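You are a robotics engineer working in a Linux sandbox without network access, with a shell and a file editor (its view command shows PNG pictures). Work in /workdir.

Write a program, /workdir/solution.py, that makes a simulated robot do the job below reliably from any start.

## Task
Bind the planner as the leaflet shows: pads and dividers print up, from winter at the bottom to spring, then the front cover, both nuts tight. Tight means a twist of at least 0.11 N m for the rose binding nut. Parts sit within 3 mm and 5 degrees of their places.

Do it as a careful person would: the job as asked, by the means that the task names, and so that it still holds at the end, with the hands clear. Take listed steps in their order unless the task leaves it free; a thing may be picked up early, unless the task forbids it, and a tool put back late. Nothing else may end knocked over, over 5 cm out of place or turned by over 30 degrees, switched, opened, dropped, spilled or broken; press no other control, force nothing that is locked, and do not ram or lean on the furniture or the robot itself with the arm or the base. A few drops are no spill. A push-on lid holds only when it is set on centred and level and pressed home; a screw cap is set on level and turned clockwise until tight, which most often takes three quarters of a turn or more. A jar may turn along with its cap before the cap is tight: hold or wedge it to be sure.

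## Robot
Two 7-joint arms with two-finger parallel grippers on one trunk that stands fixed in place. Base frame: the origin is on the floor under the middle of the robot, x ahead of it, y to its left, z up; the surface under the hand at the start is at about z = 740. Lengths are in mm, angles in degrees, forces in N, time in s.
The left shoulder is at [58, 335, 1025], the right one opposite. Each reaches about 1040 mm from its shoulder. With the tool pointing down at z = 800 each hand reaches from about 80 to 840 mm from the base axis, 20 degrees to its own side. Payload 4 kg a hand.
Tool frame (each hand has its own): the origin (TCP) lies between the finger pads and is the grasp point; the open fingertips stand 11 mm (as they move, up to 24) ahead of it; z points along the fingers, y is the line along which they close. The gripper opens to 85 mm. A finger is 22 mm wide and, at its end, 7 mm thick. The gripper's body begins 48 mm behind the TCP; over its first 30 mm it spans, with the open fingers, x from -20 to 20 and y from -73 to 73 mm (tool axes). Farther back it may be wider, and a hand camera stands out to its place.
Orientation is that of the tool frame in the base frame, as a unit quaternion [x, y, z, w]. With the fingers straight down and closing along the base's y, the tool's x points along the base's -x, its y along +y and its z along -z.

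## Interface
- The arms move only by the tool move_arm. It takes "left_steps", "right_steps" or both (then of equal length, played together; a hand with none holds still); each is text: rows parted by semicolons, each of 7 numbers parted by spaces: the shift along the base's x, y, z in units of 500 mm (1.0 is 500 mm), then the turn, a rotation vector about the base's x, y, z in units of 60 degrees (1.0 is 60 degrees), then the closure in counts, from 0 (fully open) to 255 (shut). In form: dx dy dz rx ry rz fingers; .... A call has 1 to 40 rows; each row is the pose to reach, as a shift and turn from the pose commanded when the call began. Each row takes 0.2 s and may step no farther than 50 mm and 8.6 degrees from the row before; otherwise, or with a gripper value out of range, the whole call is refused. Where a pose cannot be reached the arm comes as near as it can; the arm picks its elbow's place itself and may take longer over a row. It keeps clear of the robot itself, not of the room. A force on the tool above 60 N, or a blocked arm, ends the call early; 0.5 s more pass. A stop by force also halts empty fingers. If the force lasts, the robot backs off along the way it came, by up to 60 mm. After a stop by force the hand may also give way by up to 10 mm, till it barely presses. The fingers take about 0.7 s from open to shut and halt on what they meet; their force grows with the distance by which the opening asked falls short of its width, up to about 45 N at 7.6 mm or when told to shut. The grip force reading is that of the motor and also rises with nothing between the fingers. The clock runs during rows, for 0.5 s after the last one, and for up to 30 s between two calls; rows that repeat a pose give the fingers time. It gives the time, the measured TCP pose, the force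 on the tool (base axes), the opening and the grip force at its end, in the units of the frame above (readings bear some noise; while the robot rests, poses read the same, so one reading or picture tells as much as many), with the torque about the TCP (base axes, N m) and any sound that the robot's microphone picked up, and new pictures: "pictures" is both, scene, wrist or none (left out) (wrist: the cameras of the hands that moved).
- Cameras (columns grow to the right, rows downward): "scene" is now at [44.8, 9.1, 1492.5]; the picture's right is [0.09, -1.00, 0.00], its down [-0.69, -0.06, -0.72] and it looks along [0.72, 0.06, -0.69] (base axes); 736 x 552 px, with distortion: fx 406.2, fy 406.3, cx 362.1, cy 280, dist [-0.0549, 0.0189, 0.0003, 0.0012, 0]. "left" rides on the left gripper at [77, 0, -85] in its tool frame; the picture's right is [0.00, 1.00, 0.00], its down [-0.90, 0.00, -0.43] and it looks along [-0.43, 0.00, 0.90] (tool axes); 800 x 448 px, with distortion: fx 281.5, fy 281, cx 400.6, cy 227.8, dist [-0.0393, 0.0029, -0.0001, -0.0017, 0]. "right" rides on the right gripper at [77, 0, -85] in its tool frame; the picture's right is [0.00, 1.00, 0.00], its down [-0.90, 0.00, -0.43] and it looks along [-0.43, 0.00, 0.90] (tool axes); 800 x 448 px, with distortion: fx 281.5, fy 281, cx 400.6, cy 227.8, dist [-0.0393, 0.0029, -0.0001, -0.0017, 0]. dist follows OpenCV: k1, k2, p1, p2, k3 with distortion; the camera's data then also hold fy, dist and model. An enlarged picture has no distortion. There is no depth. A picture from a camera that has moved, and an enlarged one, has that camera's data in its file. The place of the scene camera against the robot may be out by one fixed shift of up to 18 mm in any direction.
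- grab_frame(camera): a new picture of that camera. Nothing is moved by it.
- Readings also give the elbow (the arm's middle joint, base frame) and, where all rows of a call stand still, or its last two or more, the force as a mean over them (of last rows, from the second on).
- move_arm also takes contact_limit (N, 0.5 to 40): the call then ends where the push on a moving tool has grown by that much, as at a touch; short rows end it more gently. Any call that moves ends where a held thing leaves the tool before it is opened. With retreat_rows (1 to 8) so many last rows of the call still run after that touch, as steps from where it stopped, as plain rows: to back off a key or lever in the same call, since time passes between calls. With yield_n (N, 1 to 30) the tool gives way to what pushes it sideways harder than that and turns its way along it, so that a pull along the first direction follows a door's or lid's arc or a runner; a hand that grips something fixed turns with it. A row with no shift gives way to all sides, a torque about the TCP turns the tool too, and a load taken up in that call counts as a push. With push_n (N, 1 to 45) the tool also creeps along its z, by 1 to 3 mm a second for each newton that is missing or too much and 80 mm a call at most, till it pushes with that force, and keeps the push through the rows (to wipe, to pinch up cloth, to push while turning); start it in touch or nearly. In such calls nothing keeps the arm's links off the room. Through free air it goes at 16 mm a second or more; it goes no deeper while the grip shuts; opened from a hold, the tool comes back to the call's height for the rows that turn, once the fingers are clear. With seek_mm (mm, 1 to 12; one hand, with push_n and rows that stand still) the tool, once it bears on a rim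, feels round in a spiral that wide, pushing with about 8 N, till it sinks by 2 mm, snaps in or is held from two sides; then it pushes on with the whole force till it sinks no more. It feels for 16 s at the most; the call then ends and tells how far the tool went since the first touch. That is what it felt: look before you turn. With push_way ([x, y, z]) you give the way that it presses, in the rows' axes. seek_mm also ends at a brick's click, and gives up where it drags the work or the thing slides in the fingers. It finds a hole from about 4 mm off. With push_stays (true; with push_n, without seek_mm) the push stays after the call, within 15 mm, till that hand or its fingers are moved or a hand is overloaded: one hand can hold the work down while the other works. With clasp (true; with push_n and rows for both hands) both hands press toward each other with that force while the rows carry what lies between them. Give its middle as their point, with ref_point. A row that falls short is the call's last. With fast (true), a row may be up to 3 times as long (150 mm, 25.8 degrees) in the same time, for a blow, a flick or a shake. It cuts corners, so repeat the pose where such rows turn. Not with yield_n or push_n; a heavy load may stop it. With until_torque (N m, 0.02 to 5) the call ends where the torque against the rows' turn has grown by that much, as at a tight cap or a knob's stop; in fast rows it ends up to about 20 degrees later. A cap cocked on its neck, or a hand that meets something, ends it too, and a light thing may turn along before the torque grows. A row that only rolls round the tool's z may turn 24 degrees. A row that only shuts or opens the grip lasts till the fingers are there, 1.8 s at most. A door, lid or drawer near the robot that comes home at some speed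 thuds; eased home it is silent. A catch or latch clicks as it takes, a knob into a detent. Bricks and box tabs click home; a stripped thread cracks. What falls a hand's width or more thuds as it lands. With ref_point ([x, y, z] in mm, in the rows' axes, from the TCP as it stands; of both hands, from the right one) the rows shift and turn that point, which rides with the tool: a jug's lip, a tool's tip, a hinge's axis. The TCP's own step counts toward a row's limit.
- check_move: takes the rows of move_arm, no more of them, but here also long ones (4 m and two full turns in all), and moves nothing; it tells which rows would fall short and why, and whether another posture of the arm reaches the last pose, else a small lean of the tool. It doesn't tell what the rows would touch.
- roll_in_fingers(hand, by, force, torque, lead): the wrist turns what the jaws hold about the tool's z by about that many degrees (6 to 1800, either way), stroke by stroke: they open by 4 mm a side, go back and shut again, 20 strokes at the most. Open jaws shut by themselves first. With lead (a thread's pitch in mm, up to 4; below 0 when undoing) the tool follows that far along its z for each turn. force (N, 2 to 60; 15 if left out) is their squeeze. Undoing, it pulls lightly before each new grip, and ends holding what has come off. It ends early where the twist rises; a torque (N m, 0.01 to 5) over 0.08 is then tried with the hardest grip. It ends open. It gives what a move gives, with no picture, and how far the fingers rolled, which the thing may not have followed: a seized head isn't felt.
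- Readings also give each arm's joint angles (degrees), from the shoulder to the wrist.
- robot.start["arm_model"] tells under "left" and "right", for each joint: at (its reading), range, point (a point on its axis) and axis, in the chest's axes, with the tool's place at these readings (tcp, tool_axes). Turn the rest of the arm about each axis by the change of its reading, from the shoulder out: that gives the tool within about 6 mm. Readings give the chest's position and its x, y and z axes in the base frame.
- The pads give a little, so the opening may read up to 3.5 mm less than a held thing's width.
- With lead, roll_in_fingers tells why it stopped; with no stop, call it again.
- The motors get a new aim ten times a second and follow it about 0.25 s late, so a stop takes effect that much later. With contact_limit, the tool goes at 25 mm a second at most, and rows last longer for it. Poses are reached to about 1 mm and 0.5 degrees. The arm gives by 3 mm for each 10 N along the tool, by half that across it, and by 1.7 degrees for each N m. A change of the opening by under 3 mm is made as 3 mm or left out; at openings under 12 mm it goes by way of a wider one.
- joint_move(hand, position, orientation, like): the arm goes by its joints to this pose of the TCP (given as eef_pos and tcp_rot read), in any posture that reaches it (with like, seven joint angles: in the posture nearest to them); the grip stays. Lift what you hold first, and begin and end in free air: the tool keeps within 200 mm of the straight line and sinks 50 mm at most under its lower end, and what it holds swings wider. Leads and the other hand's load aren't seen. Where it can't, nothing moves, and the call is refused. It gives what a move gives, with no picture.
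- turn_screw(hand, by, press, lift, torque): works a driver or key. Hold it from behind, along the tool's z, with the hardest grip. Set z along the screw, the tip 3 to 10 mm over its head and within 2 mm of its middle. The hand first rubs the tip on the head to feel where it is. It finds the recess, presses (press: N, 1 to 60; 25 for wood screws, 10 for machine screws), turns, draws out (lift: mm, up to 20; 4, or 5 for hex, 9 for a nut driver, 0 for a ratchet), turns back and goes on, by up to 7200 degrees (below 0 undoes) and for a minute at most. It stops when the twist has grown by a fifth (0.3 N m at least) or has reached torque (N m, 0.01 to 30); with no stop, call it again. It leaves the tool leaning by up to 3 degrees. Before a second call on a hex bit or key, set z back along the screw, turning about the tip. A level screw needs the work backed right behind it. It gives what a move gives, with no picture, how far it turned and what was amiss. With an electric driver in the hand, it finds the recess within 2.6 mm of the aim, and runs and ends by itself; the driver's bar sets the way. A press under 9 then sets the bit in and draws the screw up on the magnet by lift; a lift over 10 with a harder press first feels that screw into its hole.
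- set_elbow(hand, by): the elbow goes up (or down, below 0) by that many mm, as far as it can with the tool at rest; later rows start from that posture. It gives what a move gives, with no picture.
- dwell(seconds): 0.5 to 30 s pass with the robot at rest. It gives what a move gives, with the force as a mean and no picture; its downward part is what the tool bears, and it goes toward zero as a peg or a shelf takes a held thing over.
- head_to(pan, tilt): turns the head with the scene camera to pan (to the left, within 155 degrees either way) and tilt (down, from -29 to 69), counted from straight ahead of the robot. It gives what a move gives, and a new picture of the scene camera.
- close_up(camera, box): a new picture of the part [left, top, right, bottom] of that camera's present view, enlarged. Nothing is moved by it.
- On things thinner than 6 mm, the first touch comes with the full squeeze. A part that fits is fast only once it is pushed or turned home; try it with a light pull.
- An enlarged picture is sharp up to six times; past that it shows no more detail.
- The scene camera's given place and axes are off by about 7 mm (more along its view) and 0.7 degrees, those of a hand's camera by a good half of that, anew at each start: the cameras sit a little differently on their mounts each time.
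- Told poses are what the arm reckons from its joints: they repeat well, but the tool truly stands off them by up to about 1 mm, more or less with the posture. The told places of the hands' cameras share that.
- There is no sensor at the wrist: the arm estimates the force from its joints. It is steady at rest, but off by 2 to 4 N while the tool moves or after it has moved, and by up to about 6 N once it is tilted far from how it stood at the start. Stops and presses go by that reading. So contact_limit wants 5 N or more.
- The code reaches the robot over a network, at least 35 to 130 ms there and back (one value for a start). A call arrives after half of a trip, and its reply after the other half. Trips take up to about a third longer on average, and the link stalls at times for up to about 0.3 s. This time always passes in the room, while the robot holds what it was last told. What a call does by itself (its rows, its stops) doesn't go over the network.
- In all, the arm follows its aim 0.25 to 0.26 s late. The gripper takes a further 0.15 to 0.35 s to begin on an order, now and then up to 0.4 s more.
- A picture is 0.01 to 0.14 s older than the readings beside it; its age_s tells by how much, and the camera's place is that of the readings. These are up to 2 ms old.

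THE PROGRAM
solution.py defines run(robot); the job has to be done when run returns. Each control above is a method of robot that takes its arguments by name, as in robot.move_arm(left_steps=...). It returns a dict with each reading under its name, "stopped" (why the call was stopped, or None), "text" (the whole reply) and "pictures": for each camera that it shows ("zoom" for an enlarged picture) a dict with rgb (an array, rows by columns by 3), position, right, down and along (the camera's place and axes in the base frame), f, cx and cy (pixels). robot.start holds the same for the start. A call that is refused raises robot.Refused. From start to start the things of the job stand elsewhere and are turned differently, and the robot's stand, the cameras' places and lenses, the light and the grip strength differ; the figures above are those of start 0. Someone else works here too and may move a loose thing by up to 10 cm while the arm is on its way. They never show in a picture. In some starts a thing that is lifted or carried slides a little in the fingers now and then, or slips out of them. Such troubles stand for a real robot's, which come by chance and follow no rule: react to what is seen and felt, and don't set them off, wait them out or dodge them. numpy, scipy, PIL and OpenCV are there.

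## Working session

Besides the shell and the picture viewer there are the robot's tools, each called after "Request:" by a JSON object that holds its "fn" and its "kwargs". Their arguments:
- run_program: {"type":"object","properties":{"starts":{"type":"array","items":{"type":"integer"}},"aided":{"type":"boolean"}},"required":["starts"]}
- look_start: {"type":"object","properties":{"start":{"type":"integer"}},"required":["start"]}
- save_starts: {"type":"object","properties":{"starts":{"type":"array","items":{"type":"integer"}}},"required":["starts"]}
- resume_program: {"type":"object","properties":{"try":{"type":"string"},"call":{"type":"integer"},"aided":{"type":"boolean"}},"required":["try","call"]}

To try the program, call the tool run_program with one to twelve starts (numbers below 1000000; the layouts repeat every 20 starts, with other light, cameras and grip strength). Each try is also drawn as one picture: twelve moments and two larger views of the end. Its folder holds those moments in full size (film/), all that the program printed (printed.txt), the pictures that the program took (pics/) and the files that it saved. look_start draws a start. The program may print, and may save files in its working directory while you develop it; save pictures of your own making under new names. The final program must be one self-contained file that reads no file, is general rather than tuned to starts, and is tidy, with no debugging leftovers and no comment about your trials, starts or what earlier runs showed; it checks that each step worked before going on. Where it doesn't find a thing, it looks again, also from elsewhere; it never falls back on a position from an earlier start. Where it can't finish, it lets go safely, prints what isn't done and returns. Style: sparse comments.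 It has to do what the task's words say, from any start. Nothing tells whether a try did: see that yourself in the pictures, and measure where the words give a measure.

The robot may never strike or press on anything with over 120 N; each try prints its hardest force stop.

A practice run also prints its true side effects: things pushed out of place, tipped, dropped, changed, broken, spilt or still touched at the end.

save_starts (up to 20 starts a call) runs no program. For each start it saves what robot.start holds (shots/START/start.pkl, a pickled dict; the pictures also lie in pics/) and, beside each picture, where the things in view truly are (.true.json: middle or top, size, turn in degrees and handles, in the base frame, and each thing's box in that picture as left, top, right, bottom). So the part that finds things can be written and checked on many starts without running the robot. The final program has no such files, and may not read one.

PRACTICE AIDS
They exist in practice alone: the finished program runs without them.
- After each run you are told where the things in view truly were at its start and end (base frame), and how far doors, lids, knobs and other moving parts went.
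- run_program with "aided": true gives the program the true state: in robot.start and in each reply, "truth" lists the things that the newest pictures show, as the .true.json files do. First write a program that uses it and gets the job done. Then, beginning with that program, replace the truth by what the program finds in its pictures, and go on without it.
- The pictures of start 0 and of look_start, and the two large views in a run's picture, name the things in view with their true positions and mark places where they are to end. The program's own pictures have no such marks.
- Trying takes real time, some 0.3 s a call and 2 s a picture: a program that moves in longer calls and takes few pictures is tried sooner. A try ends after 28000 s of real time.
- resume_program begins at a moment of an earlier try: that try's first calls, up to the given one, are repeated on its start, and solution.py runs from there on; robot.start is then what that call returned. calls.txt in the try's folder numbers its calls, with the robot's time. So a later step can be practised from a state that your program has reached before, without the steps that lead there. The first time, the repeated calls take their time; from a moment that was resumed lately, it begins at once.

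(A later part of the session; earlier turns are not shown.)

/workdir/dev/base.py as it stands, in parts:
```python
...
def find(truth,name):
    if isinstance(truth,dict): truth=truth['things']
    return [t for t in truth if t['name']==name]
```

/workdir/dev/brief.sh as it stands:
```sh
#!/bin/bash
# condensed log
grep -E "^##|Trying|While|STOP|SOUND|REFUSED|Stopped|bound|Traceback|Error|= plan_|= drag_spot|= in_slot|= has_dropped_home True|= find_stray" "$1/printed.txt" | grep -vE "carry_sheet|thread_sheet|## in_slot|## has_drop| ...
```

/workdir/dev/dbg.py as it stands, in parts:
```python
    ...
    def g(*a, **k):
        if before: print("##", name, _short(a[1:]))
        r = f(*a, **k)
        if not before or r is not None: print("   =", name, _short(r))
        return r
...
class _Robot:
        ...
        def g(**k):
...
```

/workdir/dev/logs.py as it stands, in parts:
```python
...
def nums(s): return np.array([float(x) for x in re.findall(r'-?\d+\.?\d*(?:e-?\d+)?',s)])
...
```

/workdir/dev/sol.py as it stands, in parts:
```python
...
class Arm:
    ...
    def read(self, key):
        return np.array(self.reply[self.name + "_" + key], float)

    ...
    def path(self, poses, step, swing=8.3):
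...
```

Request:
{"fn": "run_program", "kwargs": {"starts": [20,21,22,23,24,25,26,27,28,29,30,31]}}

```text
start 20: the program ran to its end; ended at 990 s after 433 calls; force stops 0; side effects: none; picture: runs/023_start20/film.png
truly, at the start (base frame, mm): blue page pad middle [720.0, -262.0, 800.0], turned -6.0 degrees; blue tab divider middle [695.0, 410.0, 807.0], turned -159.0 degrees; orange page pad middle [729.0, -182.0, 800.0], turned -6.0 degrees; orange tab divider middle [738.0, 298.0, 807.0], turned -159.0 degrees; yellow page pad middle [716.0, -302.0, 800.0], turned -6.0 degrees; yellow tab divider middle [680.0, 448.0, 807.0], turned -159.0 degrees; green page pad middle [724.0, -222.0, 800.0], turned -6.0 degrees; green tab divider middle [724.0, 336.0, 807.0], turned -159.0 degrees; planner front cover middle [709.0, 373.0, 804.0], turned -159.0 degrees; rose binding nut middle [586.0, 88.0, 746.0], turned -82.0 degrees; rose binding nut middle [653.0, -94.0, 746.0], turned -6.0 degrees; planner back cover middle [765.0, 70.0, 796.0], turned -90.0 degrees
truly, at the end (base frame, mm): blue page pad middle [764.0, 70.0, 780.0], turned -90.0 degrees; blue tab divider middle [758.0, 70.0, 784.0], turned -90.0 degrees; orange page pad middle [765.0, 70.0, 787.0], turned -91.0 degrees; orange tab divider middle [758.0, 70.0, 791.0], turned -90.0 degrees; yellow page pad middle [765.0, 70.0, 794.0], turned -90.0 degrees; yellow tab divider middle [758.0, 70.0, 798.0], turned -90.0 degrees; green page pad middle [764.0, 70.0, 801.0], turned -90.0 degrees; green tab divider middle [757.0, 70.0, 805.0], turned -90.0 degrees; planner front cover middle [765.0, 70.0, 807.0], turned -90.0 degrees; rose binding nut middle [806.0,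 109.0, 815.0], turned -69.0 degrees; rose binding nut middle [806.0, 29.0, 815.0], turned 5.0 degrees; pad rack middle [722.0, -242.0, 771.0], turned -96.0 degrees; tab rack middle [709.0, 373.0, 771.0], turned -69.0 degrees; planner back cover middle [765.0, 70.0, 796.0], turned -90.0 degrees; planner leaflet middle [977.0, 169.0, 873.0], turned -98.0 degrees

start 21: the program ran to its end; ended at 1016 s after 446 calls; force stops 0; side effects: none; picture: runs/023_start21/film.png
truly, at the start (base frame, mm): blue page pad middle [712.0, -247.0, 800.0], turned 35.0 degrees; blue tab divider middle [656.0, 305.0, 807.0], turned 163.0 degrees; orange page pad middle [666.0, -181.0, 800.0], turned 35.0 degrees; orange tab divider middle [621.0, 190.0, 807.0], turned 163.0 degrees; yellow page pad middle [735.0, -279.0, 800.0], turned 35.0 degrees; yellow tab divider middle [667.0, 343.0, 807.0], turned 163.0 degrees; green page pad middle [689.0, -214.0, 800.0], turned 35.0 degrees; green tab divider middle [633.0, 228.0, 807.0], turned 163.0 degrees; planner front cover middle [644.0, 267.0, 804.0], turned 163.0 degrees; rose binding nut middle [615.0, 41.0, 746.0], turned -91.0 degrees; rose binding nut middle [642.0, -12.0, 746.0], turned -120.0 degrees; teal earbud case middle [605.0, 610.0, 752.0], turned -20.0 degrees; pink travel mouse middle [620.0, 695.0, 755.0], turned -4.0 degrees; orange battery case middle [700.0, 620.0, 750.0], turned -10.0 degrees; grey action camera middle [732.0, 704.0, 761.0], turned 5.0 degrees; pad rack middle [701.0, -230.0, 771.0], turned -55.0 degrees
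truly, at the end (base frame, mm): blue page pad middle [765.0, 20.0, 780.0], turned -90.0 degrees; blue tab divider middle [758.0, 20.0, 784.0], turned -90.0 degrees; orange page pad middle [765.0, 20.0, 787.0], turned -90.0 degrees; orange tab divider middle [758.0, 20.0, 791.0], turned -90.0 degrees; yellow page pad middle [765.0, 19.0, 794.0], turned -90.0 degrees; yellow tab divider middle [759.0, 19.0, 798.0], turned -90.0 degrees; green page pad middle [764.0, 20.0, 801.0], turned -90.0 degrees; green tab divider middle [758.0, 20.0, 805.0], turned -90.0 degrees; planner front cover middle [765.0, 19.0, 807.0], turned -90.0 degrees; rose binding nut middle [806.0, 59.0, 815.0], turned -75.0 degrees; rose binding nut middle [806.0, -21.0, 815.0], turned -127.0 degrees; tab rack middle [644.0, 267.0, 771.0], turned -107.0 degrees; pad rack middle [700.0, -230.0, 771.0], turned -55.0 degrees; planner back cover middle [765.0, 19.0, 796.0], turned -90.0 degrees; teal earbud case middle [605.0, 610.0, 752.0], turned -20.0 degrees; orange battery case middle [700.0, 620.0, 750.0], turned -10.0 degrees

start 22: the program ran to its end; ended at 915 s after 413 calls; force stops 0; side effects: none; picture: runs/023_start22/film.png
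truly, at the start (base frame, mm): blue page pad middle [709.0, -256.0, 800.0], turned -5.0 degrees; blue tab divider middle [766.0, 350.0, 807.0], turned 173.0 degrees; orange page pad middle [716.0, -176.0, 800.0], turned -5.0 degrees; orange tab divider middle [752.0, 231.0, 807.0], turned 173.0 degrees; yellow page pad middle [705.0, -295.0, 800.0], turned -5.0 degrees; yellow tab divider middle [771.0, 389.0, 807.0], turned 173.0 degrees; green page pad middle [712.0, -216.0, 800.0], turned -5.0 degrees; green tab divider middle [757.0, 270.0, 807.0], turned 173.0 degrees; planner front cover middle [762.0, 310.0, 804.0], turned 173.0 degrees; rose binding nut middle [595.0, 23.0, 746.0], turned -95.0 degrees; rose binding nut middle [600.0, -111.0, 746.0], turned -110.0 degrees; teal earbud case middle [605.0, 610.0, 752.0], turned -20.0 degrees; pink travel mouse middle [620.0, 695.0, 755.0], turned -4.0 degrees; orange battery case middle [700.0, 620.0, 750.0], turned -10.0 degrees; pad rack middle [710.0, -236.0, 771.0], turned -95.0 degrees; grey action camera middle [732.0, 704.0, 761.0], turned 5.0 degrees
truly, at the end (base frame, mm): blue page pad middle [765.0, 19.0, 780.0], turned -90.0 degrees; blue tab divider middle [758.0, 19.0, 784.0], turned -90.0 degrees; orange page pad middle [765.0, 19.0, 787.0], turned -90.0 degrees; orange tab divider middle [758.0, 19.0, 791.0], turned -90.0 degrees; yellow page pad middle [765.0, 19.0, 794.0], turned -90.0 degrees; yellow tab divider middle [758.0, 19.0, 798.0], turned -90.0 degrees; green page pad middle [765.0, 19.0, 801.0], turned -90.0 degrees; green tab divider middle [758.0, 19.0, 805.0], turned -90.0 degrees; planner front cover middle [765.0, 19.0, 807.0], turned -90.0 degrees; rose binding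 nut middle [806.0, 60.0, 815.0], turned -84.0 degrees; rose binding nut middle [806.0, -20.0, 815.0], turned -117.0 degrees; pad rack middle [710.0, -236.0, 771.0], turned -95.0 degrees; tab rack middle [762.0, 310.0, 771.0], turned -97.0 degrees; planner back cover middle [765.0, 20.0, 796.0], turned -90.0 degrees; teal earbud case middle [605.0, 610.0, 752.0], turned -20.0 degrees; orange battery case middle [700.0, 620.0, 750.0], turned -10.0 degrees

start 23: the program ran to its end; ended at 979 s after 442 calls; force stops 0; side effects: none; picture: runs/023_start23/film.png
truly, at the start (base frame, mm): blue page pad middle [724.0, -276.0, 800.0], turned -24.0 degrees; blue tab divider middle [675.0, 271.0, 807.0], turned -174.0 degrees; orange page pad middle [756.0, -202.0, 800.0], turned -24.0 degrees; orange tab divider middle [689.0, 152.0, 807.0], turned -174.0 degrees; yellow page pad middle [708.0, -312.0, 800.0], turned -24.0 degrees; yellow tab divider middle [671.0, 311.0, 807.0], turned -174.0 degrees; green page pad middle [740.0, -239.0, 800.0], turned -24.0 degrees; green tab divider middle [684.0, 192.0, 807.0], turned -174.0 degrees; planner front cover middle [680.0, 232.0, 804.0], turned -174.0 degrees; rose binding nut middle [720.0, 42.0, 746.0], turned 147.0 degrees; rose binding nut middle [682.0, -13.0, 746.0], turned -23.0 degrees; pad rack middle [732.0, -257.0, 771.0], turned -114.0 degrees; teal earbud case middle [655.0, 560.0, 752.0], turned -20.0 degrees; pink travel mouse middle [670.0, 645.0, 755.0], turned -4.0 degrees
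truly, at the end (base frame, mm): blue page pad middle [815.0, -31.0, 780.0], turned -91.0 degrees; blue tab divider middle [808.0, -31.0, 784.0], turned -91.0 degrees; orange page pad middle [815.0, -31.0, 787.0], turned -91.0 degrees; orange tab divider middle [808.0, -30.0, 791.0], turned -91.0 degrees; yellow page pad middle [815.0, -31.0, 794.0], turned -91.0 degrees; yellow tab divider middle [808.0, -30.0, 798.0], turned -91.0 degrees; green page pad middle [815.0, -31.0, 801.0], turned -91.0 degrees; green tab divider middle [808.0, -30.0, 805.0], turned -91.0 degrees; planner front cover middle [815.0, -30.0, 807.0], turned -90.0 degrees; rose binding nut middle [856.0, 9.0, 815.0], turned 151.0 degrees; rose binding nut middle [856.0, -71.0, 815.0], turned 31.0 degrees; tab rack middle [680.0, 232.0, 771.0], turned -84.0 degrees; pad rack middle [732.0, -257.0, 771.0], turned -114.0 degrees; teal earbud case middle [655.0, 560.0, 752.0], turned -20.0 degrees; planner back cover middle [815.0, -30.0, 796.0], turned -90.0 degrees; orange battery case middle [750.0, 570.0, 750.0], turned -10.0 degrees

start 24: the program ran to its end; ended at 1074 s after 514 calls; force stops 0; side effects: none; picture: runs/023_start24/film.png
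truly, at the start (base frame, mm): blue page pad middle [751.0, -236.0, 800.0], turned -1.0 degrees; blue tab divider middle [662.0, 300.0, 807.0], turned -169.0 degrees; orange page pad middle [753.0, -156.0, 800.0], turned -1.0 degrees; orange tab divider middle [685.0, 182.0, 807.0], turned -169.0 degrees; yellow page pad middle [751.0, -276.0, 800.0], turned -1.0 degrees; yellow tab divider middle [654.0, 339.0, 807.0], turned -169.0 degrees; green page pad middle [752.0, -196.0, 800.0], turned -1.0 degrees; green tab divider middle [677.0, 221.0, 807.0], turned -169.0 degrees; planner front cover middle [670.0, 260.0, 804.0], turned -169.0 degrees; rose binding nut middle [561.0, 70.0, 746.0], turned -97.0 degrees; rose binding nut middle [567.0, -71.0, 746.0], turned -143.0 degrees; pad rack middle [752.0, -216.0, 771.0], turned -91.0 degrees; tab rack middle [670.0, 260.0, 771.0], turned -79.0 degrees
truly, at the end (base frame, mm): blue page pad middle [765.0, 19.0, 780.0], turned -91.0 degrees; blue tab divider middle [758.0, 20.0, 784.0], turned -91.0 degrees; orange page pad middle [765.0, 20.0, 787.0], turned -90.0 degrees; orange tab divider middle [759.0, 19.0, 791.0], turned -90.0 degrees; yellow page pad middle [765.0, 20.0, 794.0], turned -91.0 degrees; yellow tab divider middle [759.0, 19.0, 798.0], turned -90.0 degrees; green page pad middle [765.0, 19.0, 801.0], turned -91.0 degrees; green tab divider middle [758.0, 19.0, 805.0], turned -91.0 degrees; planner front cover middle [765.0, 19.0, 807.0], turned -91.0 degrees; rose binding nut middle [806.0, 59.0, 815.0], turned -66.0 degrees; rose binding nut middle [806.0, -21.0, 815.0], turned -128.0 degrees; tab rack middle [670.0, 260.0, 771.0], turned -79.0 degrees; pad rack middle [752.0, -215.0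, 771.0], turned -91.0 degrees; planner back cover middle [765.0, 20.0, 796.0], turned -90.0 degrees; teal earbud case middle [605.0, 610.0, 752.0], turned -20.0 degrees; orange battery case middle [700.0, 620.0, 750.0], turned -10.0 degrees

start 25: the program ran to its end; ended at 971 s after 434 calls; force stops 0; side effects: none; picture: runs/023_start25/film.png
truly, at the start (base frame, mm): blue page pad middle [689.0, -224.0, 800.0], turned 36.0 degrees; blue tab divider middle [732.0, 311.0, 807.0], turned 180.0 degrees; orange page pad middle [642.0, -159.0, 800.0], turned 36.0 degrees; orange tab divider middle [732.0, 191.0, 807.0], turned 180.0 degrees; yellow page pad middle [712.0, -256.0, 800.0], turned 36.0 degrees; yellow tab divider middle [732.0, 351.0, 807.0], turned 180.0 degrees; green page pad middle [665.0, -191.0, 800.0], turned 36.0 degrees; green tab divider middle [732.0, 231.0, 807.0], turned 180.0 degrees; planner front cover middle [732.0, 271.0, 804.0], turned 180.0 degrees; rose binding nut middle [566.0, 74.0, 746.0], turned -126.0 degrees; rose binding nut middle [588.0, 6.0, 746.0], turned 36.0 degrees; planner back cover middle [765.0, 20.0, 796.0], turned -90.0 degrees; tab rack middle [732.0, 271.0, 771.0], turned -90.0 degrees; pad rack middle [677.0, -207.0, 771.0], turned -54.0 degrees
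truly, at the end (base frame, mm): blue page pad middle [764.0, 20.0, 780.0], turned -90.0 degrees; blue tab divider middle [757.0, 20.0, 784.0], turned -90.0 degrees; orange page pad middle [764.0, 20.0, 787.0], turned -90.0 degrees; orange tab divider middle [758.0, 20.0, 791.0], turned -90.0 degrees; yellow page pad middle [764.0, 20.0, 794.0], turned -90.0 degrees; yellow tab divider middle [758.0, 20.0, 798.0], turned -90.0 degrees; green page pad middle [764.0, 20.0, 801.0], turned -90.0 degrees; green tab divider middle [758.0, 20.0, 805.0], turned -90.0 degrees; planner front cover middle [765.0, 20.0, 807.0], turned -90.0 degrees; rose binding nut middle [806.0, 60.0, 815.0], turned -103.0 degrees; rose binding nut middle [806.0, -20.0, 815.0], turned 37.0 degrees; pad rack middle [677.0, -208.0, 771.0], turned -54.0 degrees; tab rack middle [732.0, 271.0, 771.0], turned -90.0 degrees; planner back cover middle [765.0, 20.0, 796.0], turned -90.0 degrees; teal earbud case middle [605.0, 610.0, 752.0], turned -20.0 degrees; orange battery case middle [700.0, 620.0, 750.0], turned -10.0 degrees

start 26: the program ran to its end; ended at 987 s after 437 calls; force stops 0; side effects: none; picture: runs/023_start26/film.png
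truly, at the start (base frame, mm): blue page pad middle [714.0, -349.0, 800.0], turned -24.0 degrees; blue tab divider middle [726.0, 299.0, 807.0], turned -179.0 degrees; orange page pad middle [747.0, -276.0, 800.0], turned -24.0 degrees; orange tab divider middle [728.0, 179.0, 807.0], turned -179.0 degrees; yellow page pad middle [698.0, -386.0, 800.0], turned -24.0 degrees; yellow tab divider middle [726.0, 339.0, 807.0], turned -179.0 degrees; green page pad middle [730.0, -313.0, 800.0], turned -24.0 degrees; green tab divider middle [727.0, 219.0, 807.0], turned -179.0 degrees; planner front cover middle [727.0, 259.0, 804.0], turned -179.0 degrees; rose binding nut middle [705.0, 102.0, 746.0], turned 117.0 degrees; rose binding nut middle [613.0, -51.0, 746.0], turned -94.0 degrees; teal earbud case middle [655.0, 560.0, 752.0], turned -20.0 degrees; pink travel mouse middle [670.0, 645.0, 755.0], turned -4.0 degrees; pad rack middle [722.0, -331.0, 771.0], turned -114.0 degrees; orange battery case middle [750.0, 570.0, 750.0], turned -10.0 degrees; grey action camera middle [782.0, 654.0, 761.0], turned 5.0 degrees
truly, at the end (base frame, mm): blue page pad middle [814.0, -31.0, 780.0], turned -90.0 degrees; blue tab divider middle [807.0, -30.0, 784.0], turned -90.0 degrees; orange page pad middle [814.0, -31.0, 787.0], turned -90.0 degrees; orange tab divider middle [809.0, -31.0, 791.0], turned -90.0 degrees; yellow page pad middle [814.0, -31.0, 794.0], turned -90.0 degrees; yellow tab divider middle [807.0, -30.0, 798.0], turned -90.0 degrees; green page pad middle [814.0, -31.0, 801.0], turned -90.0 degrees; green tab divider middle [807.0, -31.0, 805.0], turned -90.0 degrees; planner front cover middle [815.0, -31.0, 807.0], turned -90.0 degrees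; rose binding nut middle [856.0, 9.0, 815.0], turned 87.0 degrees; rose binding nut middle [856.0, -71.0, 815.0], turned -102.0 degrees; tab rack middle [727.0, 259.0, 771.0], turned -89.0 degrees; pad rack middle [722.0, -331.0, 771.0], turned -114.0 degrees; teal earbud case middle [655.0, 560.0, 752.0], turned -20.0 degrees; planner back cover middle [815.0, -30.0, 796.0], turned -90.0 degrees; orange battery case middle [750.0, 570.0, 750.0], turned -10.0 degrees

start 27: the program ran to its end; ended at 989 s after 442 calls; force stops 0; side effects: none; picture: runs/023_start27/film.png
truly, at the start (base frame, mm): blue page pad middle [741.0, -351.0, 800.0], turned 7.0 degrees; blue tab divider middle [678.0, 247.0, 807.0], turned -180.0 degrees; orange page pad middle [731.0, -271.0, 800.0], turned 7.0 degrees; orange tab divider middle [678.0, 127.0, 807.0], turned -180.0 degrees; yellow page pad middle [745.0, -390.0, 800.0], turned 7.0 degrees; yellow tab divider middle [678.0, 287.0, 807.0], turned -180.0 degrees; green page pad middle [736.0, -311.0, 800.0], turned 7.0 degrees; green tab divider middle [678.0, 167.0, 807.0], turned -180.0 degrees; planner front cover middle [678.0, 207.0, 804.0], turned -180.0 degrees; rose binding nut middle [641.0, 66.0, 746.0], turned -98.0 degrees; rose binding nut middle [733.0, -157.0, 746.0], turned 179.0 degrees; pad rack middle [738.0, -331.0, 771.0], turned -83.0 degrees; tab rack middle [678.0, 207.0, 771.0], turned -90.0 degrees; planner back cover middle [815.0, -30.0, 796.0], turned -90.0 degrees
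truly, at the end (base frame, mm): blue page pad middle [815.0, -30.0, 780.0], turned -90.0 degrees; blue tab divider middle [808.0, -30.0, 784.0], turned -90.0 degrees; orange page pad middle [815.0, -30.0, 787.0], turned -90.0 degrees; orange tab divider middle [808.0, -30.0, 791.0], turned -90.0 degrees; yellow page pad middle [815.0, -30.0, 794.0], turned -90.0 degrees; yellow tab divider middle [808.0, -30.0, 798.0], turned -90.0 degrees; green page pad middle [815.0, -30.0, 801.0], turned -90.0 degrees; green tab divider middle [808.0, -30.0, 805.0], turned -90.0 degrees; planner front cover middle [815.0, -30.0, 807.0], turned -90.0 degrees; rose binding nut middle [856.0, 9.0, 815.0], turned -8.0 degrees; rose binding nut middle [856.0, -71.0, 815.0], turned -154.0 degrees; tab rack middle [678.0, 207.0, 771.0], turned -90.0 degrees; pad rack middle [738.0, -331.0, 771.0], turned -83.0 degrees; teal earbud case middle [655.0, 560.0, 752.0], turned -20.0 degrees; planner back cover middle [815.0, -30.0, 796.0], turned -90.0 degrees; orange battery case middle [750.0, 570.0, 750.0], turned -10.0 degrees

start 28: the program ran to its end; ended at 1007 s after 437 calls; force stops 0; side effects: none; picture: runs/023_start28/film.png
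truly, at the start (base frame, mm): blue page pad middle [697.0, -253.0, 800.0], turned 31.0 degrees; blue tab divider middle [737.0, 292.0, 807.0], turned -164.0 degrees; orange page pad middle [656.0, -185.0, 800.0], turned 31.0 degrees; orange tab divider middle [769.0, 177.0, 807.0], turned -164.0 degrees; yellow page pad middle [717.0, -288.0, 800.0], turned 31.0 degrees; yellow tab divider middle [726.0, 331.0, 807.0], turned -164.0 degrees; green page pad middle [676.0, -219.0, 800.0], turned 31.0 degrees; green tab divider middle [759.0, 215.0, 807.0], turned -164.0 degrees; planner front cover middle [748.0, 254.0, 804.0], turned -164.0 degrees; rose binding nut middle [579.0, 71.0, 746.0], turned -73.0 degrees; rose binding nut middle [669.0, -6.0, 746.0], turned -86.0 degrees; pad rack middle [686.0, -236.0, 771.0], turned -59.0 degrees; planner back cover middle [765.0, -30.0, 796.0], turned -90.0 degrees
truly, at the end (base frame, mm): blue page pad middle [764.0, -31.0, 780.0], turned -90.0 degrees; blue tab divider middle [757.0, -30.0, 784.0], turned -90.0 degrees; orange page pad middle [764.0, -30.0, 787.0], turned -90.0 degrees; orange tab divider middle [757.0, -31.0, 791.0], turned -90.0 degrees; yellow page pad middle [764.0, -30.0, 794.0], turned -90.0 degrees; yellow tab divider middle [758.0, -31.0, 798.0], turned -90.0 degrees; green page pad middle [764.0, -30.0, 801.0], turned -90.0 degrees; green tab divider middle [757.0, -30.0, 805.0], turned -90.0 degrees; planner front cover middle [764.0, -30.0, 807.0], turned -90.0 degrees; rose binding nut middle [806.0, 9.0, 815.0], turned -73.0 degrees; rose binding nut middle [806.0, -71.0, 815.0], turned -78.0 degrees; pad rack middle [686.0, -236.0, 771.0], turned -59.0 degrees; tab rack middle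 [748.0, 254.0, 771.0], turned -74.0 degrees; teal earbud case middle [605.0, 560.0, 752.0], turned -20.0 degrees; planner back cover middle [765.0, -30.0, 796.0], turned -90.0 degrees; orange battery case middle [700.0, 570.0, 750.0], turned -10.0 degrees

start 29: the program ran to its end; ended at 1012 s after 448 calls; force stops 0; side effects: none; picture: runs/023_start29/film.png
truly, at the start (base frame, mm): blue page pad middle [691.0, -202.0, 800.0], turned 1.0 degrees; blue tab divider middle [714.0, 414.0, 807.0], turned 153.0 degrees; orange page pad middle [690.0, -122.0, 800.0], turned 1.0 degrees; orange tab divider middle [659.0, 308.0, 807.0], turned 153.0 degrees; yellow page pad middle [692.0, -242.0, 800.0], turned 1.0 degrees; yellow tab divider middle [732.0, 450.0, 807.0], turned 153.0 degrees; green page pad middle [690.0, -162.0, 800.0], turned 1.0 degrees; green tab divider middle [677.0, 343.0, 807.0], turned 153.0 degrees; planner front cover middle [696.0, 379.0, 804.0], turned 153.0 degrees; rose binding nut middle [622.0, 117.0, 746.0], turned -119.0 degrees; rose binding nut middle [617.0, 13.0, 746.0], turned 133.0 degrees; pad rack middle [691.0, -182.0, 771.0], turned -89.0 degrees; teal earbud case middle [605.0, 660.0, 752.0], turned -20.0 degrees
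truly, at the end (base frame, mm): blue page pad middle [765.0, 69.0, 780.0], turned -91.0 degrees; blue tab divider middle [759.0, 69.0, 784.0], turned -91.0 degrees; orange page pad middle [765.0, 69.0, 787.0], turned -91.0 degrees; orange tab divider middle [759.0, 69.0, 791.0], turned -90.0 degrees; yellow page pad middle [765.0, 69.0, 794.0], turned -91.0 degrees; yellow tab divider middle [758.0, 69.0, 798.0], turned -91.0 degrees; green page pad middle [765.0, 69.0, 801.0], turned -91.0 degrees; green tab divider middle [758.0, 69.0, 805.0], turned -90.0 degrees; planner front cover middle [765.0, 70.0, 807.0], turned -91.0 degrees; rose binding nut middle [806.0, 109.0, 815.0], turned -82.0 degrees; rose binding nut middle [806.0, 29.0, 815.0], turned 151.0 degrees; pad rack middle [691.0, -182.0, 771.0], turned -89.0 degrees; tab rack middle [695.0, 378.0, 771.0], turned -117.0 degrees; planner back cover middle [765.0, 70.0, 796.0], turned -90.0 degrees; planner leaflet middle [956.0, 83.0, 873.0], turned -91.0 degrees

start 30: the program ran to its end; ended at 1053 s after 478 calls; force stops 0; side effects: none; picture: runs/023_start30/film.png
truly, at the start (base frame, mm): blue page pad middle [675.0, -271.0, 800.0], turned -6.0 degrees; blue tab divider middle [730.0, 321.0, 807.0], turned -163.0 degrees; orange page pad middle [683.0, -191.0, 800.0], turned -6.0 degrees; orange tab divider middle [765.0, 206.0, 807.0], turned -163.0 degrees; yellow page pad middle [671.0, -310.0, 800.0], turned -6.0 degrees; yellow tab divider middle [718.0, 359.0, 807.0], turned -163.0 degrees; green page pad middle [679.0, -231.0, 800.0], turned -6.0 degrees; green tab divider middle [753.0, 244.0, 807.0], turned -163.0 degrees; planner front cover middle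 [742.0, 283.0, 804.0], turned -163.0 degrees; rose binding nut middle [696.0, 19.0, 746.0], turned -104.0 degrees; rose binding nut middle [688.0, -107.0, 746.0], turned -55.0 degrees; pad rack middle [677.0, -251.0, 771.0], turned -96.0 degrees
truly, at the end (base frame, mm): blue page pad middle [814.0, 19.0, 780.0], turned -90.0 degrees; blue tab divider middle [807.0, 19.0, 784.0], turned -90.0 degrees; orange page pad middle [814.0, 19.0, 787.0], turned -90.0 degrees; orange tab divider middle [807.0, 19.0, 791.0], turned -90.0 degrees; yellow page pad middle [814.0, 19.0, 794.0], turned -90.0 degrees; yellow tab divider middle [808.0, 19.0, 798.0], turned -90.0 degrees; green page pad middle [815.0, 19.0, 801.0], turned -90.0 degrees; green tab divider middle [808.0, 19.0, 805.0], turned -90.0 degrees; planner front cover middle [814.0, 19.0, 807.0], turned -90.0 degrees; rose binding nut middle [856.0, 59.0, 815.0], turned -62.0 degrees; rose binding nut middle [856.0, -21.0, 815.0], turned -58.0 degrees; pad rack middle [677.0, -251.0, 771.0], turned -96.0 degrees; tab rack middle [742.0, 283.0, 771.0], turned -73.0 degrees; planner back cover middle [815.0, 19.0, 796.0], turned -90.0 degrees; teal earbud case middle [655.0, 610.0, 752.0], turned -20.0 degrees

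start 31: the program ran to its end; ended at 830 s after 552 calls; force stops 0; side effects: none; picture: runs/023_start31/film.png
truly, at the start (base frame, mm): blue page pad middle [699.0, -307.0, 800.0], turned 0.0 degrees; blue tab divider middle [688.0, 277.0, 807.0], turned -152.0 degrees; orange page pad middle [699.0, -227.0, 800.0], turned 0.0 degrees; orange tab divider middle [745.0, 171.0, 807.0], turned -152.0 degrees; yellow page pad middle [699.0, -347.0, 800.0], turned 0.0 degrees; yellow tab divider middle [670.0, 312.0, 807.0], turned -152.0 degrees; green page pad middle [699.0, -267.0, 800.0], turned 0.0 degrees; green tab divider middle [726.0, 206.0, 807.0], turned -152.0 degrees; planner front cover middle [707.0, 241.0, 804.0], turned -152.0 degrees; rose binding nut middle [699.0, 66.0, 746.0], turned -8.0 degrees; rose binding nut middle [675.0, -93.0, 746.0], turned -44.0 degrees; pad rack middle [699.0, -287.0, 771.0], turned -90.0 degrees; tab rack middle [707.0, 241.0, 771.0], turned -62.0 degrees; planner back cover middle [815.0, -30.0, 796.0], turned -90.0 degrees
truly, at the end (base frame, mm): blue page pad middle [815.0, -30.0, 780.0], turned -90.0 degrees; blue tab divider middle [808.0, -30.0, 784.0], turned -90.0 degrees; orange page pad middle [815.0, -30.0, 787.0], turned -90.0 degrees; orange tab divider middle [808.0, -30.0, 791.0], turned -90.0 degrees; yellow page pad middle [815.0, -30.0, 794.0], turned -90.0 degrees; yellow tab divider middle [808.0, -31.0, 798.0], turned -90.0 degrees; green page pad middle [815.0, -31.0, 801.0], turned -90.0 degrees; green tab divider middle [808.0, -31.0, 805.0], turned -90.0 degrees; planner front cover middle [815.0, -31.0, 807.0], turned -90.0 degrees; rose binding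 nut middle [856.0, 10.0, 821.0], turned 13.0 degrees; rose binding nut middle [639.0, -32.0, 746.0], turned -47.0 degrees; pad rack middle [699.0, -287.0, 771.0], turned -90.0 degrees; tab rack middle [707.0, 241.0, 771.0], turned -62.0 degrees; teal earbud case middle [655.0, 560.0, 752.0], turned -20.0 degrees; planner back cover middle [815.0, -30.0, 796.0], turned -90.0 degrees; orange battery case middle [750.0, 570.0, 750.0], turned -10.0 degrees
```

```bash
cd /workdir; for s in 20 21 22 23 24 25 26 27 28 29 30; do echo "== $s grip $(grep -oE 'w2[0-9]\.[0-9] g[0-9]+' runs/023_start$s/printed.txt | tail -1)"; dev/brief.sh runs/023_start$s 200 | grep -B1 -E "Trying|STOP|SOUND|While|REFUSED|Stopped|rearrange|= plan|in_slot" | grep -v "^--" | sed -E 's/ q\[[^]]*\]//'| cut -c1-150; done; echo; echo "== 31";  dev/brief.sh runs/023_start31 200 | sed -E 's/ q\[[^]]*\]//'| cut -c1-150 | tail -n +10 | head -30
```

```text
== 20 grip w22.8 g40
== 21 grip w22.3 g39
== 22 grip w22.9 g45
== 23 grip w22.7 g22
## pick_nut (right, [682.52 -14.08 740. ], (38.04, 38, 27.20, 2.50))
Trying again: the fingers did not close on the nut
== 24 grip w22.3 g27
## bind (autumn pad)
 87 t=153.5 move r p[674.6 -82.1 992.7] e-223 F[-2.5 1.3 -1.5] w0.0 g22 STOP stopped in row 3 (right hand): the held thing left the tool; the commande
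 SOUND heard: thud
Trying again: the right hand did not arrive (stopped in row 3 (right hand): the held thing left the tool; the commanded pose is now the measured one)
## bind (autumn pad)
 = in_slot False
 = find_stray (0.49, [ 736.07 -138.75 801.45], [[-0.94 -0.35 -0.01] [ 0.26 -0.67 -0.7 ] [ 0.24 -0.66 0.72]])
 = plan_face_grip left at [ 672.71 -103.79 831.73] z [ 0.74 -0.49 -0.46] y [-0.01 -0.7 0.72] open 34 dip 0
== 25 grip w22.8 g33
== 26 grip w22.2 g42
== 27 grip w22.6 g26
## bind (front cover)
REFUSED joint_move it found no way there; nothing moved
## inspect_nut (left, [641.5 66. 740. ])
## rearrange_nut (left, Nut(foot=([640.87, 66.13, 740. ]), bore=([-0., -0., -1.])))
== 28 grip w22.9 g45
== 29 grip w22.4 g23
## bind (winter divider)
 64 t=113.6 move l p[715.3 413.5 893. ] e407 F[ 2. 0.4 -3.1] w0.0 g19 STOP stopped in row 3 (left hand): the held thing left the tool; the commanded p
Trying again: the left hand did not arrive (stopped in row 3 (left hand): the held thing left the tool; the commanded pose is now the measured one)
## bind (winter divider)
 = in_slot True
== 30 grip w22.9 g19
## bind (summer pad)
135 t=239.4 move r p[ 672.1 -311.1 893. ] e-344 F[-0.4 0.1 0.1] w0.0 g16 STOP stopped in row 3 (right hand): the held thing left the tool; the command
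Trying again: the right hand did not arrive (stopped in row 3 (right hand): the held thing left the tool; the commanded pose is now the measured one)
## bind (summer pad)
 = in_slot True
## inspect_nut (right, [ 688. -106.5 740. ])
## rearrange_nut (right, Nut(foot=([ 688.14, -107.75, 740. ]), bore=([-0., -0., -1.])))
## tighten_nut (right, [855.35 -21.9 817. ])
REFUSED move_arm row 1 steps farther than a row can; nothing moved
Trying again: row 1 steps farther than a row can; nothing moved

== 31
## bind (front cover)
## mount_nut (left)
## inspect_nut (left, [698.5 66. 740. ])
## pick_nut (left, [698.31 66.39 740. ], (11.77, 45, -2.76, 2.50))
275 t=457.4 move l p[809.1 -15.3 835.4] e49 F[ 0.6 -0.3 -0.4] w0.0 g24 STOP stopped in row 4 (left hand): the held thing left the tool; the commanded 
Trying again: the left hand did not arrive (stopped in row 4 (left hand): the held thing left the tool; the commanded pose is now the measured one)
## mount_nut (left)
## inspect_nut (left, [674.5 -93. 740. ])
## pick_nut (left, [674.95 -92.59 740. ], (44.69, 45, -34.72, 2.50))
## free_spot (left, 45)
Trying again: the nut did not go onto the post
## mount_nut (left)
## inspect_nut (left, [638.5 -33. 740. ])
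## pick_nut (left, [638.32 -32.17 740. ], (82.10, 45, -32.32, 2.50))
## free_spot (left, 45)
Trying again: the nut did not go onto the post
## mount_nut (left)
## inspect_nut (left, [638.5 -31.5 740. ])
## pick_nut (left, [638.47 -31.02 740. ], (81.97, 45, -32.23, 2.50))
## free_spot (left, 45)
Trying again: the nut did not go onto the post
## mount_nut (left)
## inspect_nut (left, [638.5 -33. 740. ])
## pick_nut (left, [637.7 -31.95 740. ], (82.71, 45, -32.33, 2.50))
## free_spot (left, 45)
Trying again: the nut did not go onto the post
## mount_nut (left)
## inspect_nut (left, [638.5 -31.5 740. ])
## pick_nut (left, [638.95 -31.28 740. ], (81.49, 45, -32.23, 2.50))
## free_spot (left, 45)
```

```bash
cd /workdir; grep -A22 -m1 "## pick_nut" runs/023_start31/printed.txt | sed -E 's/ q\[[^]]*\]//; s/ T\[[^]]*\]//' | cut -c1-130; echo; grep -B12 -A8 "REFUSED move_arm" runs/023_start30/printed.txt | sed -E 's/ T\[[^]]*\]//' | cut -c1-130; ls runs/023_start31/pics | grep png | sort -n | awk -F_ '$1>285 && $1<335' | tr '\n' ' '
```

```text
## pick_nut (left, [698.31  66.39 740.  ], (11.77, 45, -2.76, 2.50))
261 t=441.7 move l p[687.1  66.3 787.2] e44 F[ 0.7 -0.9 -0.5] w34.3 g0 
262 t=443.3 move l p[686.7  67.3 766.6] e31 F[1.4 0.2 0.5] w34.3 g0 
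263 t=444.4 move l p[686.5  67.3 766.6] e31 F[1.4 0.2 0.6] w22.8 g30 
264 t=445.9 move l p[687.   68.1 857.5] e84 F[ 0.5 -0.2 -0.7] w22.8 g30 
265 t=448.3 move l p[822.2  -2.9 849.6] e53 F[0.2 0.6 0.1] w22.8 g29 
266 pic close_up left
   = find_nut_face [833.85   1.2  835.2 ]
   = find_tip [855.3    9.66 817.  ]
267 t=449.8 move l p[844.    5.8 847.2] e64 F[ 0.1 -0.3 -0.3] w22.8 g30 
268 t=450.7 move l p[842.8   4.5 846. ] e64 F[-0.5  0.  -0.6] w22.8 g30 
269 t=452.5 move l p[843.4   4.8 841. ] e64 F[-0.8  0.9  0.9] w22.3 g30 
270 pic close_up left
   = find_nut_face [855.26   9.64 830.14]
271 t=453.5 move l p[842.8   4.5 847.8] e65 F[-1.2  0.5 -3.9] w22.3 g30 
272 t=454.8 move l p[830.4   4.9 860.4] e55 F[10.   5.   3.2] w22.3 g30 
273 t=455.9 move l p[826.8   2.7 857.1] e54 F[14.7  7.4  9.2] w22.3 g29 
274 pic close_up left
   = find_nut_face [843.44   9.51 845.86]
   = find_tip None
275 t=457.4 move l p[809.1 -15.3 835.4] e49 F[ 0.6 -0.3 -0.4] w0.0 g24 STOP stopped in row 4 (left hand): the held thing left the 
Trying again: the left hand did not arrive (stopped in row 4 (left hand): the held thing left the tool; the commanded pose is now 
## clear_hands ()

388 t=773.3 move r p[850.4 -32.6 846.7] e-242 q[  14   72   19   35  116  -59 -100] F[-2.2 -2.1  0.7] w22.9 g20 
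389 t=774.3 move r p[849.4 -32.7 846.9] e-243 q[  13   72   20   34  116  -60 -101] F[-0.7 -1.9  0.2] w22.9 g20 
390 t=776.0 move r p[850.  -32.1 841.7] e-243 q[  13   73   20   34  116  -60 -100] F[-0.5 -2.7  2.8] w22.0 g20 
391 pic close_up right
   = find_nut_face [855.41 -21.15 826.36]
   = mount_nut [855.35 -21.9  817.  ]
## tighten_nut (right, [855.35 -21.9  817.  ])
392 t=779.0 move r p[843.4 -21.6 841.5] e-4 q[  53   79   76   59  103  -40 -175] F[ 0.5 -3.1  3.1] w22.0 g20 
393 t=783.5 move r p[846.  -35.1 841.3] e-280 q[   8   86   64    2   74  -78 -108] F[ 0.1 -2.7  0.9] w33.9 g1 
394 pic close_up right
   = find_nut_face [855.83 -21.25 826.34]
   = nut_level 814.34
REFUSED move_arm row 1 steps farther than a row can; nothing moved
Trying again: row 1 steps farther than a row can; nothing moved
## clear_hands ()
395 t=786.2 move r p[798.8 -51.7 959.2] e-192 q[ 22  72  75  36  68 -93 -96] F[-0.7 -2.2  1.9] w33.6 g0 
396 t=797.6 join r p[ 589.9 -280.2 1010. ] e-336 q[  0  33 -10  69   5  79  -9] F[0.6 1.3 0.8] w33.6 g0 
## tighten_nut (right, [855.35 -21.9  817.  ])
397 t=800.8 move r p[850.6 -31.8 855.8] e-341 q[  0  76 -42  33   4  50  59] F[ 1.1 -1.9  0.6] w33.6 g0 
398 pic close_up right
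   = find_nut_face [855.99 -20.71 825.87]
288_zoom.png 294_left.png 296_left.png 298_left.png 299_zoom.png 306_zoom.png 310_zoom.png 314_zoom.png 319_left.png 322_left.png 324_left.png 325_zoom.png 331_zoom.png 333_zoom.png 
```

```bash
cd /workdir; cat > dev/t14.py <<'E'
import re,sys,numpy as np
sys.path.insert(0,'/workdir/dev')
from logs import nums
np.set_printoptions(precision=3, suppress=True, linewidth=200)
for run in sys.argv[1:]:
    text=open(run+'/printed.txt').read()
    for side in('left','right'):
        i=text.find('## tighten_nut (%s'%side)
        if i<0: continue
        pre=text[:i]; j=text.find('## mount_nut',i); part=text[i:j if j>0 else None]
        tip=nums(part.split('\n')[0]); face=nums(re.findall(r'find_nut_face (.*)',pre)[-1])
        rows=[(nums(m[0]),nums(m[1]),float(m[2]),float(m[3])) for m in re.findall(r'F\[([^\]]*)\] T\[([^\]]*)\] w([\d.]+) g(\d+)',part)]
        T=np.array([r[1][2] for r in rows if r[2]<26]); g=[r[3] for r in rows if r[2]<26]
        lv=[float(x) for x in re.findall(r'nut_level ([\d.]+)',part)]
        print(run[-2:],side[0],'off %.2f z %.1f'%(np.linalg.norm((face-tip)[:2]),face[2]),'n',len(T),'g',g[-1],'T mid %.3f sd %.3f'%(T[3:20].mean(),T[3:20].std()),'last',(T[-5:]-T[3:20].mean()).mean().round(3),'lv',lv[0],lv[-3:])
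E
python3 dev/t14.py runs/023_start*
```

```text
20 l off 0.37 z 826.7 n 33 g 39.0 T mid 0.121 sd 0.115 last 0.283 lv 814.45 [808.75, 808.56, 808.43]
20 r off 0.19 z 826.7 n 33 g 40.0 T mid -0.264 sd 0.121 last 0.262 lv 814.43 [808.9, 808.82, 808.74]
21 l off 0.18 z 824.9 n 33 g 39.0 T mid 0.108 sd 0.076 last 0.328 lv 813.33 [806.7, 807.18, 806.61]
21 r off 0.29 z 825.0 n 33 g 39.0 T mid 0.021 sd 0.071 last 0.061 lv 812.91 [807.48, 806.93, 806.98]
22 l off 0.66 z 827.4 n 29 g 45.0 T mid 0.081 sd 0.082 last 0.045 lv 814.89 [809.78, 809.34, 809.08]
22 r off 0.69 z 827.1 n 29 g 45.0 T mid 0.112 sd 0.085 last 0.158 lv 814.7 [809.63, 808.95, 808.89]
23 l off 0.14 z 826.6 n 29 g 22.0 T mid 0.101 sd 0.093 last 0.069 lv 813.52 [809.14, 808.25, 808.46]
23 r off 0.30 z 826.0 n 33 g 22.0 T mid -0.476 sd 0.083 last 0.056 lv 813.95 [808.07, 808.04, 808.07]
24 l off 0.30 z 827.0 n 33 g 27.0 T mid 0.094 sd 0.082 last 0.176 lv 814.78 [809.16, 808.93, 809.01]
24 r off 0.34 z 826.4 n 33 g 27.0 T mid -0.116 sd 0.081 last -0.024 lv 814.01 [808.33, 808.3, 808.23]
25 l off 0.35 z 827.1 n 33 g 33.0 T mid -0.108 sd 0.096 last 0.176 lv 814.81 [809.28, 809.11, 809.03]
25 r off 0.42 z 826.4 n 29 g 33.0 T mid 0.068 sd 0.095 last 0.112 lv 814.23 [809.66, 808.69, 808.86]
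26 l off 0.66 z 827.0 n 33 g 42.0 T mid -0.228 sd 0.100 last 0.144 lv 814.67 [809.17, 808.84, 809.07]
26 r off 0.23 z 827.3 n 33 g 42.0 T mid 0.042 sd 0.080 last -0.05 lv 815.21 [809.75, 809.44, 809.29]
27 l off 0.14 z 826.8 n 33 g 26.0 T mid -0.086 sd 0.173 last 0.044 lv 814.67 [808.99, 808.82, 808.69]
27 r off 0.40 z 826.2 n 29 g 26.0 T mid 0.058 sd 0.119 last 0.114 lv 814.12 [809.23, 808.26, 808.49]
28 l off 0.54 z 827.5 n 33 g 45.0 T mid 0.415 sd 0.078 last 0.293 lv 814.96 [809.53, 809.33, 809.19]
28 r off 0.66 z 827.3 n 33 g 45.0 T mid 0.076 sd 0.080 last 0.26 lv 814.86 [809.31, 808.99, 808.89]
29 l off 0.33 z 826.5 n 33 g 23.0 T mid -0.128 sd 0.054 last -0.042 lv 814.32 [808.65, 808.52, 808.46]
29 r off 0.93 z 826.9 n 33 g 23.0 T mid -0.059 sd 0.108 last 0.125 lv 814.87 [809.39, 809.2, 809.04]
30 l off 0.21 z 826.2 n 33 g 20.0 T mid 0.075 sd 0.107 last 0.017 lv 814.34 [808.68, 808.46, 808.58]
30 r off 0.75 z 826.4 n 34 g 19.0 T mid 0.307 sd 0.101 last -0.065 lv 814.34 [808.28, 808.42, 808.22]
```

```bash
cd /workdir; ls dev runs | tr '\n' ' '; echo; grep -l "until_torque\|dwell" dev/*.py; for f in $(grep -l "until_torque\|dwell" dev/e*.py); do echo "--- $f"; head -c 2500 $f; done
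```

```text
dev: base.py brief.sh c20.pkl data.py dbg.py e1.py e10.py e2.py e3.py e4.py e5.py e6.py e7.py e8.py e9.py ed.py kin.py lay.py layouts.pkl logs.py mont.py p1.py p2.py p3.py p4.py p5.py sol.py sol_v1.py sol_v2.py sol_v3.py sol_v4.py sol_v5.py t1.py t10.py t11.py t12.py t13.py t14.py t2.py t3.py t4.py t5.py t6.py t7.py t8.py t9.py ut.py vis.py vis2.py vis3.py  runs: 002_start0 003_start2 004_start4 005_start2 006_start2 007_start2 008_start0 008_start1 008_start3 008_start5 009_start3 010_start1 010_start3 011_start3 012_start0 012_start1 012_start5 013_start12 014_start11 014_start16 014_start18 014_start9 015_start12 016_start11 017_start18 018_start11 018_start18 019_start0 019_start13 019_start19 019_start2 019_start6 019_start7 020_start10 020_start14 020_start15 020_start17 020_start4 020_start8 021_start14 022_start14 023_start20 023_start21 023_start22 023_start23 023_start24 023_start25 023_start26 023_start27 023_start28 023_start29 023_start30 023_start31 
dev/e6.py
dev/e7.py
dev/e8.py
--- dev/e6.py
ORDER=['blue page pad','blue tab divider','orange page pad','orange tab divider','yellow page pad','yellow tab divider','green page pad','green tab divider','planner front cover']
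away=frame(-Z,-Y)
LIKE=[7,45,0,70,0,70,-7]
CAM=np.array([77,0,-85.])
def wrist_dist(arm,p,R): return np.linalg.norm(p-309.5*R[:,2]-np.array([58,335*arm.side,1025]))
def lean(t,az=0): return turn(Z,az)@turn(Y,-t)@away
def run(robot):
    sh={'r':robot.start}; L=Arm(robot,'left',sh); Rr=Arm(robot,'right',sh)
    T={}; N=[]; LOG=[]
    def upd(r):
        for t in r.get('truth') or []:
            if 'nut' in t['name']: continue
            T[t['name']]=t
        return r
    def keep(tag,A,c,**kw):
        c=dict(c); cv2.imwrite('k%03d_%s.png'%(len(LOG),tag),c.pop('rgb')[...,::-1]); LOG.append(dict(tag=tag,hand=A.name,cam=c,p=A.p,R=A.R,truth=dict(T),**kw)); pickle.dump(LOG,open('log.pkl','wb'))
    def view(tag,A,c,R):
        r=upd(A.goto(np.array(c)-R@CAM,R,pictures='wrist')); cam=r['pictures'][A.name]; keep(tag,A,cam,nuts=find(r['truth'],'rose binding nut')); A.say(tag); return cam
    def home(A): A.jm([600,A.side*260,1010],away,LIKE)
    upd(robot.start)
    home(L); home(Rr)
    for A in (L,Rr):
        for y in ((420,280,140) if A is L else (-380,-240,-100)): view('survey',A,[610,y,1120],lean(28))
        home(A)
    jig=np.array(T['planner back cover']['centre']); posts=np.array([jig[0]+41.5,jig[1],817.]); jc=np.array([jig[0],jig[1],778.])
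    def watch(B,tag): return view(tag,B,[800,jig[1],1045],lean(28))
    for A in (L,Rr):
        s=A.side
        for tilt,az,dist in ((55,-15*s,290),(35,-75*s,270),(12,-20*s,270),(35,35*s,280)):
            R=lean(tilt,az); d=R@np.array([-np.sin(np.radians(17)),0,np.cos(np.radians(17))])
            cam=view('cal',A,jc-d*dist,R); keep('calz',A,zoom_at(robot,A.name,cam,jc,150))
        home(A)
        cam=watch(A,'watch0'); keep('watch0z',A,zoom_at(robot,A.name,cam,posts-20*X,105)); keep('watch0zz',A,zoom_at(robot,A.name,cam,posts,55))
        home(A)
    top=778
    for name in ORDER:
        A,B=(Rr,L) if 'pad' in name else (L,Rr)
        for k in range(3):
            t=T[name]; c=np.array(t['centre']); yaw=(t['yaw']+90)%180-90; th=t['size'][2]
            e=turn(Z,yaw)@X; n=turn(Z,yaw)@Y*-A.side
            hole=np.array([c[0],c[1],759+(4 if 'cover' in name else 0)]); edge=861 if 'cover' in name else 853
            for ln in range(0,20):
                Rg=lean(ln,yaw)
                pg=np.array([c[0],c[1],edge])-Rg[:,2]*3
         --- dev/e7.py
away=frame(-Z,-Y)
LIKE=[7,45,0,70,0,70,-7]
def wrist_dist(arm,p,R): return np.linalg.norm(p-309.5*R[:,2]-np.array([58,335*arm.side,1025]))
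def lean(t,az=0): return turn(Z,az)@turn(Y,-t)@away
def run(robot):
    sh={'r':robot.start}; L=Arm(robot,'left',sh); Rr=Arm(robot,'right',sh)
    def home(A): A.jm([600,A.side*260,1010],away,LIKE)
    home(L); home(Rr)
    A=Rr
    r=A.goto([590,-40,1000],lean(28),pictures='wrist')
    jig=np.array(find(r['truth'],'planner back cover')[0]['centre']); post=np.array([jig[0]+41.3,jig[1]-40,817.])
    nut=np.array(min([t['centre'] for t in find(r['truth'],'rose binding nut')],key=lambda c:c[1])); nut[2]=740
    az0=np.degrees(np.arctan2(post[1]-335*A.side,post[0]-58)); H=42
    def pose(p,az):
        R=lean(th,az)
        corner=np.array(p)+turn(Z,az)@X*-2+Z*1.5
        return corner+11*R[:,0]-23.7*R[:,2],R
    for th in range(30,50):
        if wrist_dist(A,*pose(post,az0+H))<708: break
    print('lean',th)
    for k in range(3):
        p,R=pose(nut,10); A.grip=counts(50)
        r=A.goto(p+60*Z,R,pictures='wrist')
        n2=np.array(min([t['centre'] for t in find(r['truth'],'rose binding nut')],key=lambda c:np.linalg.norm(c-nut))); n2[2]=740
        if np.linalg.norm(n2-nut)<1.5: break
        nut=n2
    A.grip=counts(40); A.goto(p+20*Z,R); A.goto(p,R,step=10); A.fingers(255); A.say('grip')
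    A.shift([0,0,95],step=20); A.say('lift')
    p,R=pose(post,az0+H); f=turn(Z,az0+H)@X
    A.goto(p+8*Z-22*f,R); r=A.goto(p+8*Z-22*f,R,pictures='wrist'); A.say('beside')
    zoom_at(robot,A.name,r['pictures'][A.name],post-14*f+Z*8,45)
    print([t for t in r['truth'] if 'nut' in t['name']])
    if A.read('gripper_width')<10: return
    A.goto(p+4*Z,R); A.goto(p+3*Z,R); A.say('above'); A.shift([0,0,-7],step=1.5); A.say('down')
    def nutinfo():
        r=robot.grab_frame(camera=A.name); t=[t for t in r['truth'] if 'nut' in t['name'] and np.linalg.norm(np.array(t['centre'][:2])-post[:2])<20]
        print('    nut',[(a['centre'],a['yaw'],a['tilt']) for a in t]); return t[0] if t else None
    t=nutinfo()
    if t is None: return
    z0=np.zeros(3); OPEN=counts(31)
    def arc(a0,a1,g,st=8.4):
        n=int(np.ceil(abs(a1-a0)/st)); return [(z0,Z*(a0+(a1-a0)*i/n),g) for i in range(1,n+1)]
    lim=[.05,.08,.1,.15,.2,.1,.15]; stops=0; slips=0; total=0
    for k in range(40):
        ut=lim[k] if k<len(lim) else [.15,.15,.15,.2,.25,.3,.4,.5,.7,1,1][min(stops,10)]
        R0=A.R; c0=sh['r']['clock']
        r=A.rows(arc(0,-2*H,255),ref_--- dev/e8.py
away=frame(-Z,-Y)
LIKE=[7,45,0,70,0,70,-7]
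def lean(t,az=0): return turn(Z,az)@turn(Y,-t)@away
def run(robot):
    sh={'r':robot.start}; L=Arm(robot,'left',sh); Rr=Arm(robot,'right',sh)
    def home(A): A.jm([600,A.side*260,1010],away,LIKE)
    home(L); home(Rr)
    A=Rr
    r=A.goto([590,-40,1000],lean(28),pictures='wrist')
    nut=np.array(min([t['centre'] for t in find(r['truth'],'rose binding nut')],key=lambda c:c[0])); nut[2]=740
    th=35
    def pose(p,az,h):
        R=lean(th,az)
        corner=np.array(p)+turn(Z,az)@X*-2+Z*h
        return corner+11*R[:,0]-23.7*R[:,2],R
    for h in (6,):
        for k in range(3):
            p,R=pose(nut,10,h); A.grip=counts(50)
            r=A.goto(p+60*Z,R,pictures='wrist')
            n2=np.array(min([t['centre'] for t in find(r['truth'],'rose binding nut')],key=lambda c:np.linalg.norm(c-nut))); n2[2]=740
            if np.linalg.norm(n2-nut)<1.5: break
            nut=n2
        A.grip=counts(40); A.goto(p+20*Z,R); A.goto(p,R,step=10); A.fingers(255,3); A.say('grip')
        for i in range(16):
            A.shift([0,0,-1]); A.say('%d'%i)
            if A.read('wrist_force')[2]>42: break
            if i%4==3: A.note(robot.dwell(seconds=1.0)); A.say('   dwell')
        A.shift([0,0,i+1]); A.fingers(counts(50)); A.shift([0,0,60])
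```

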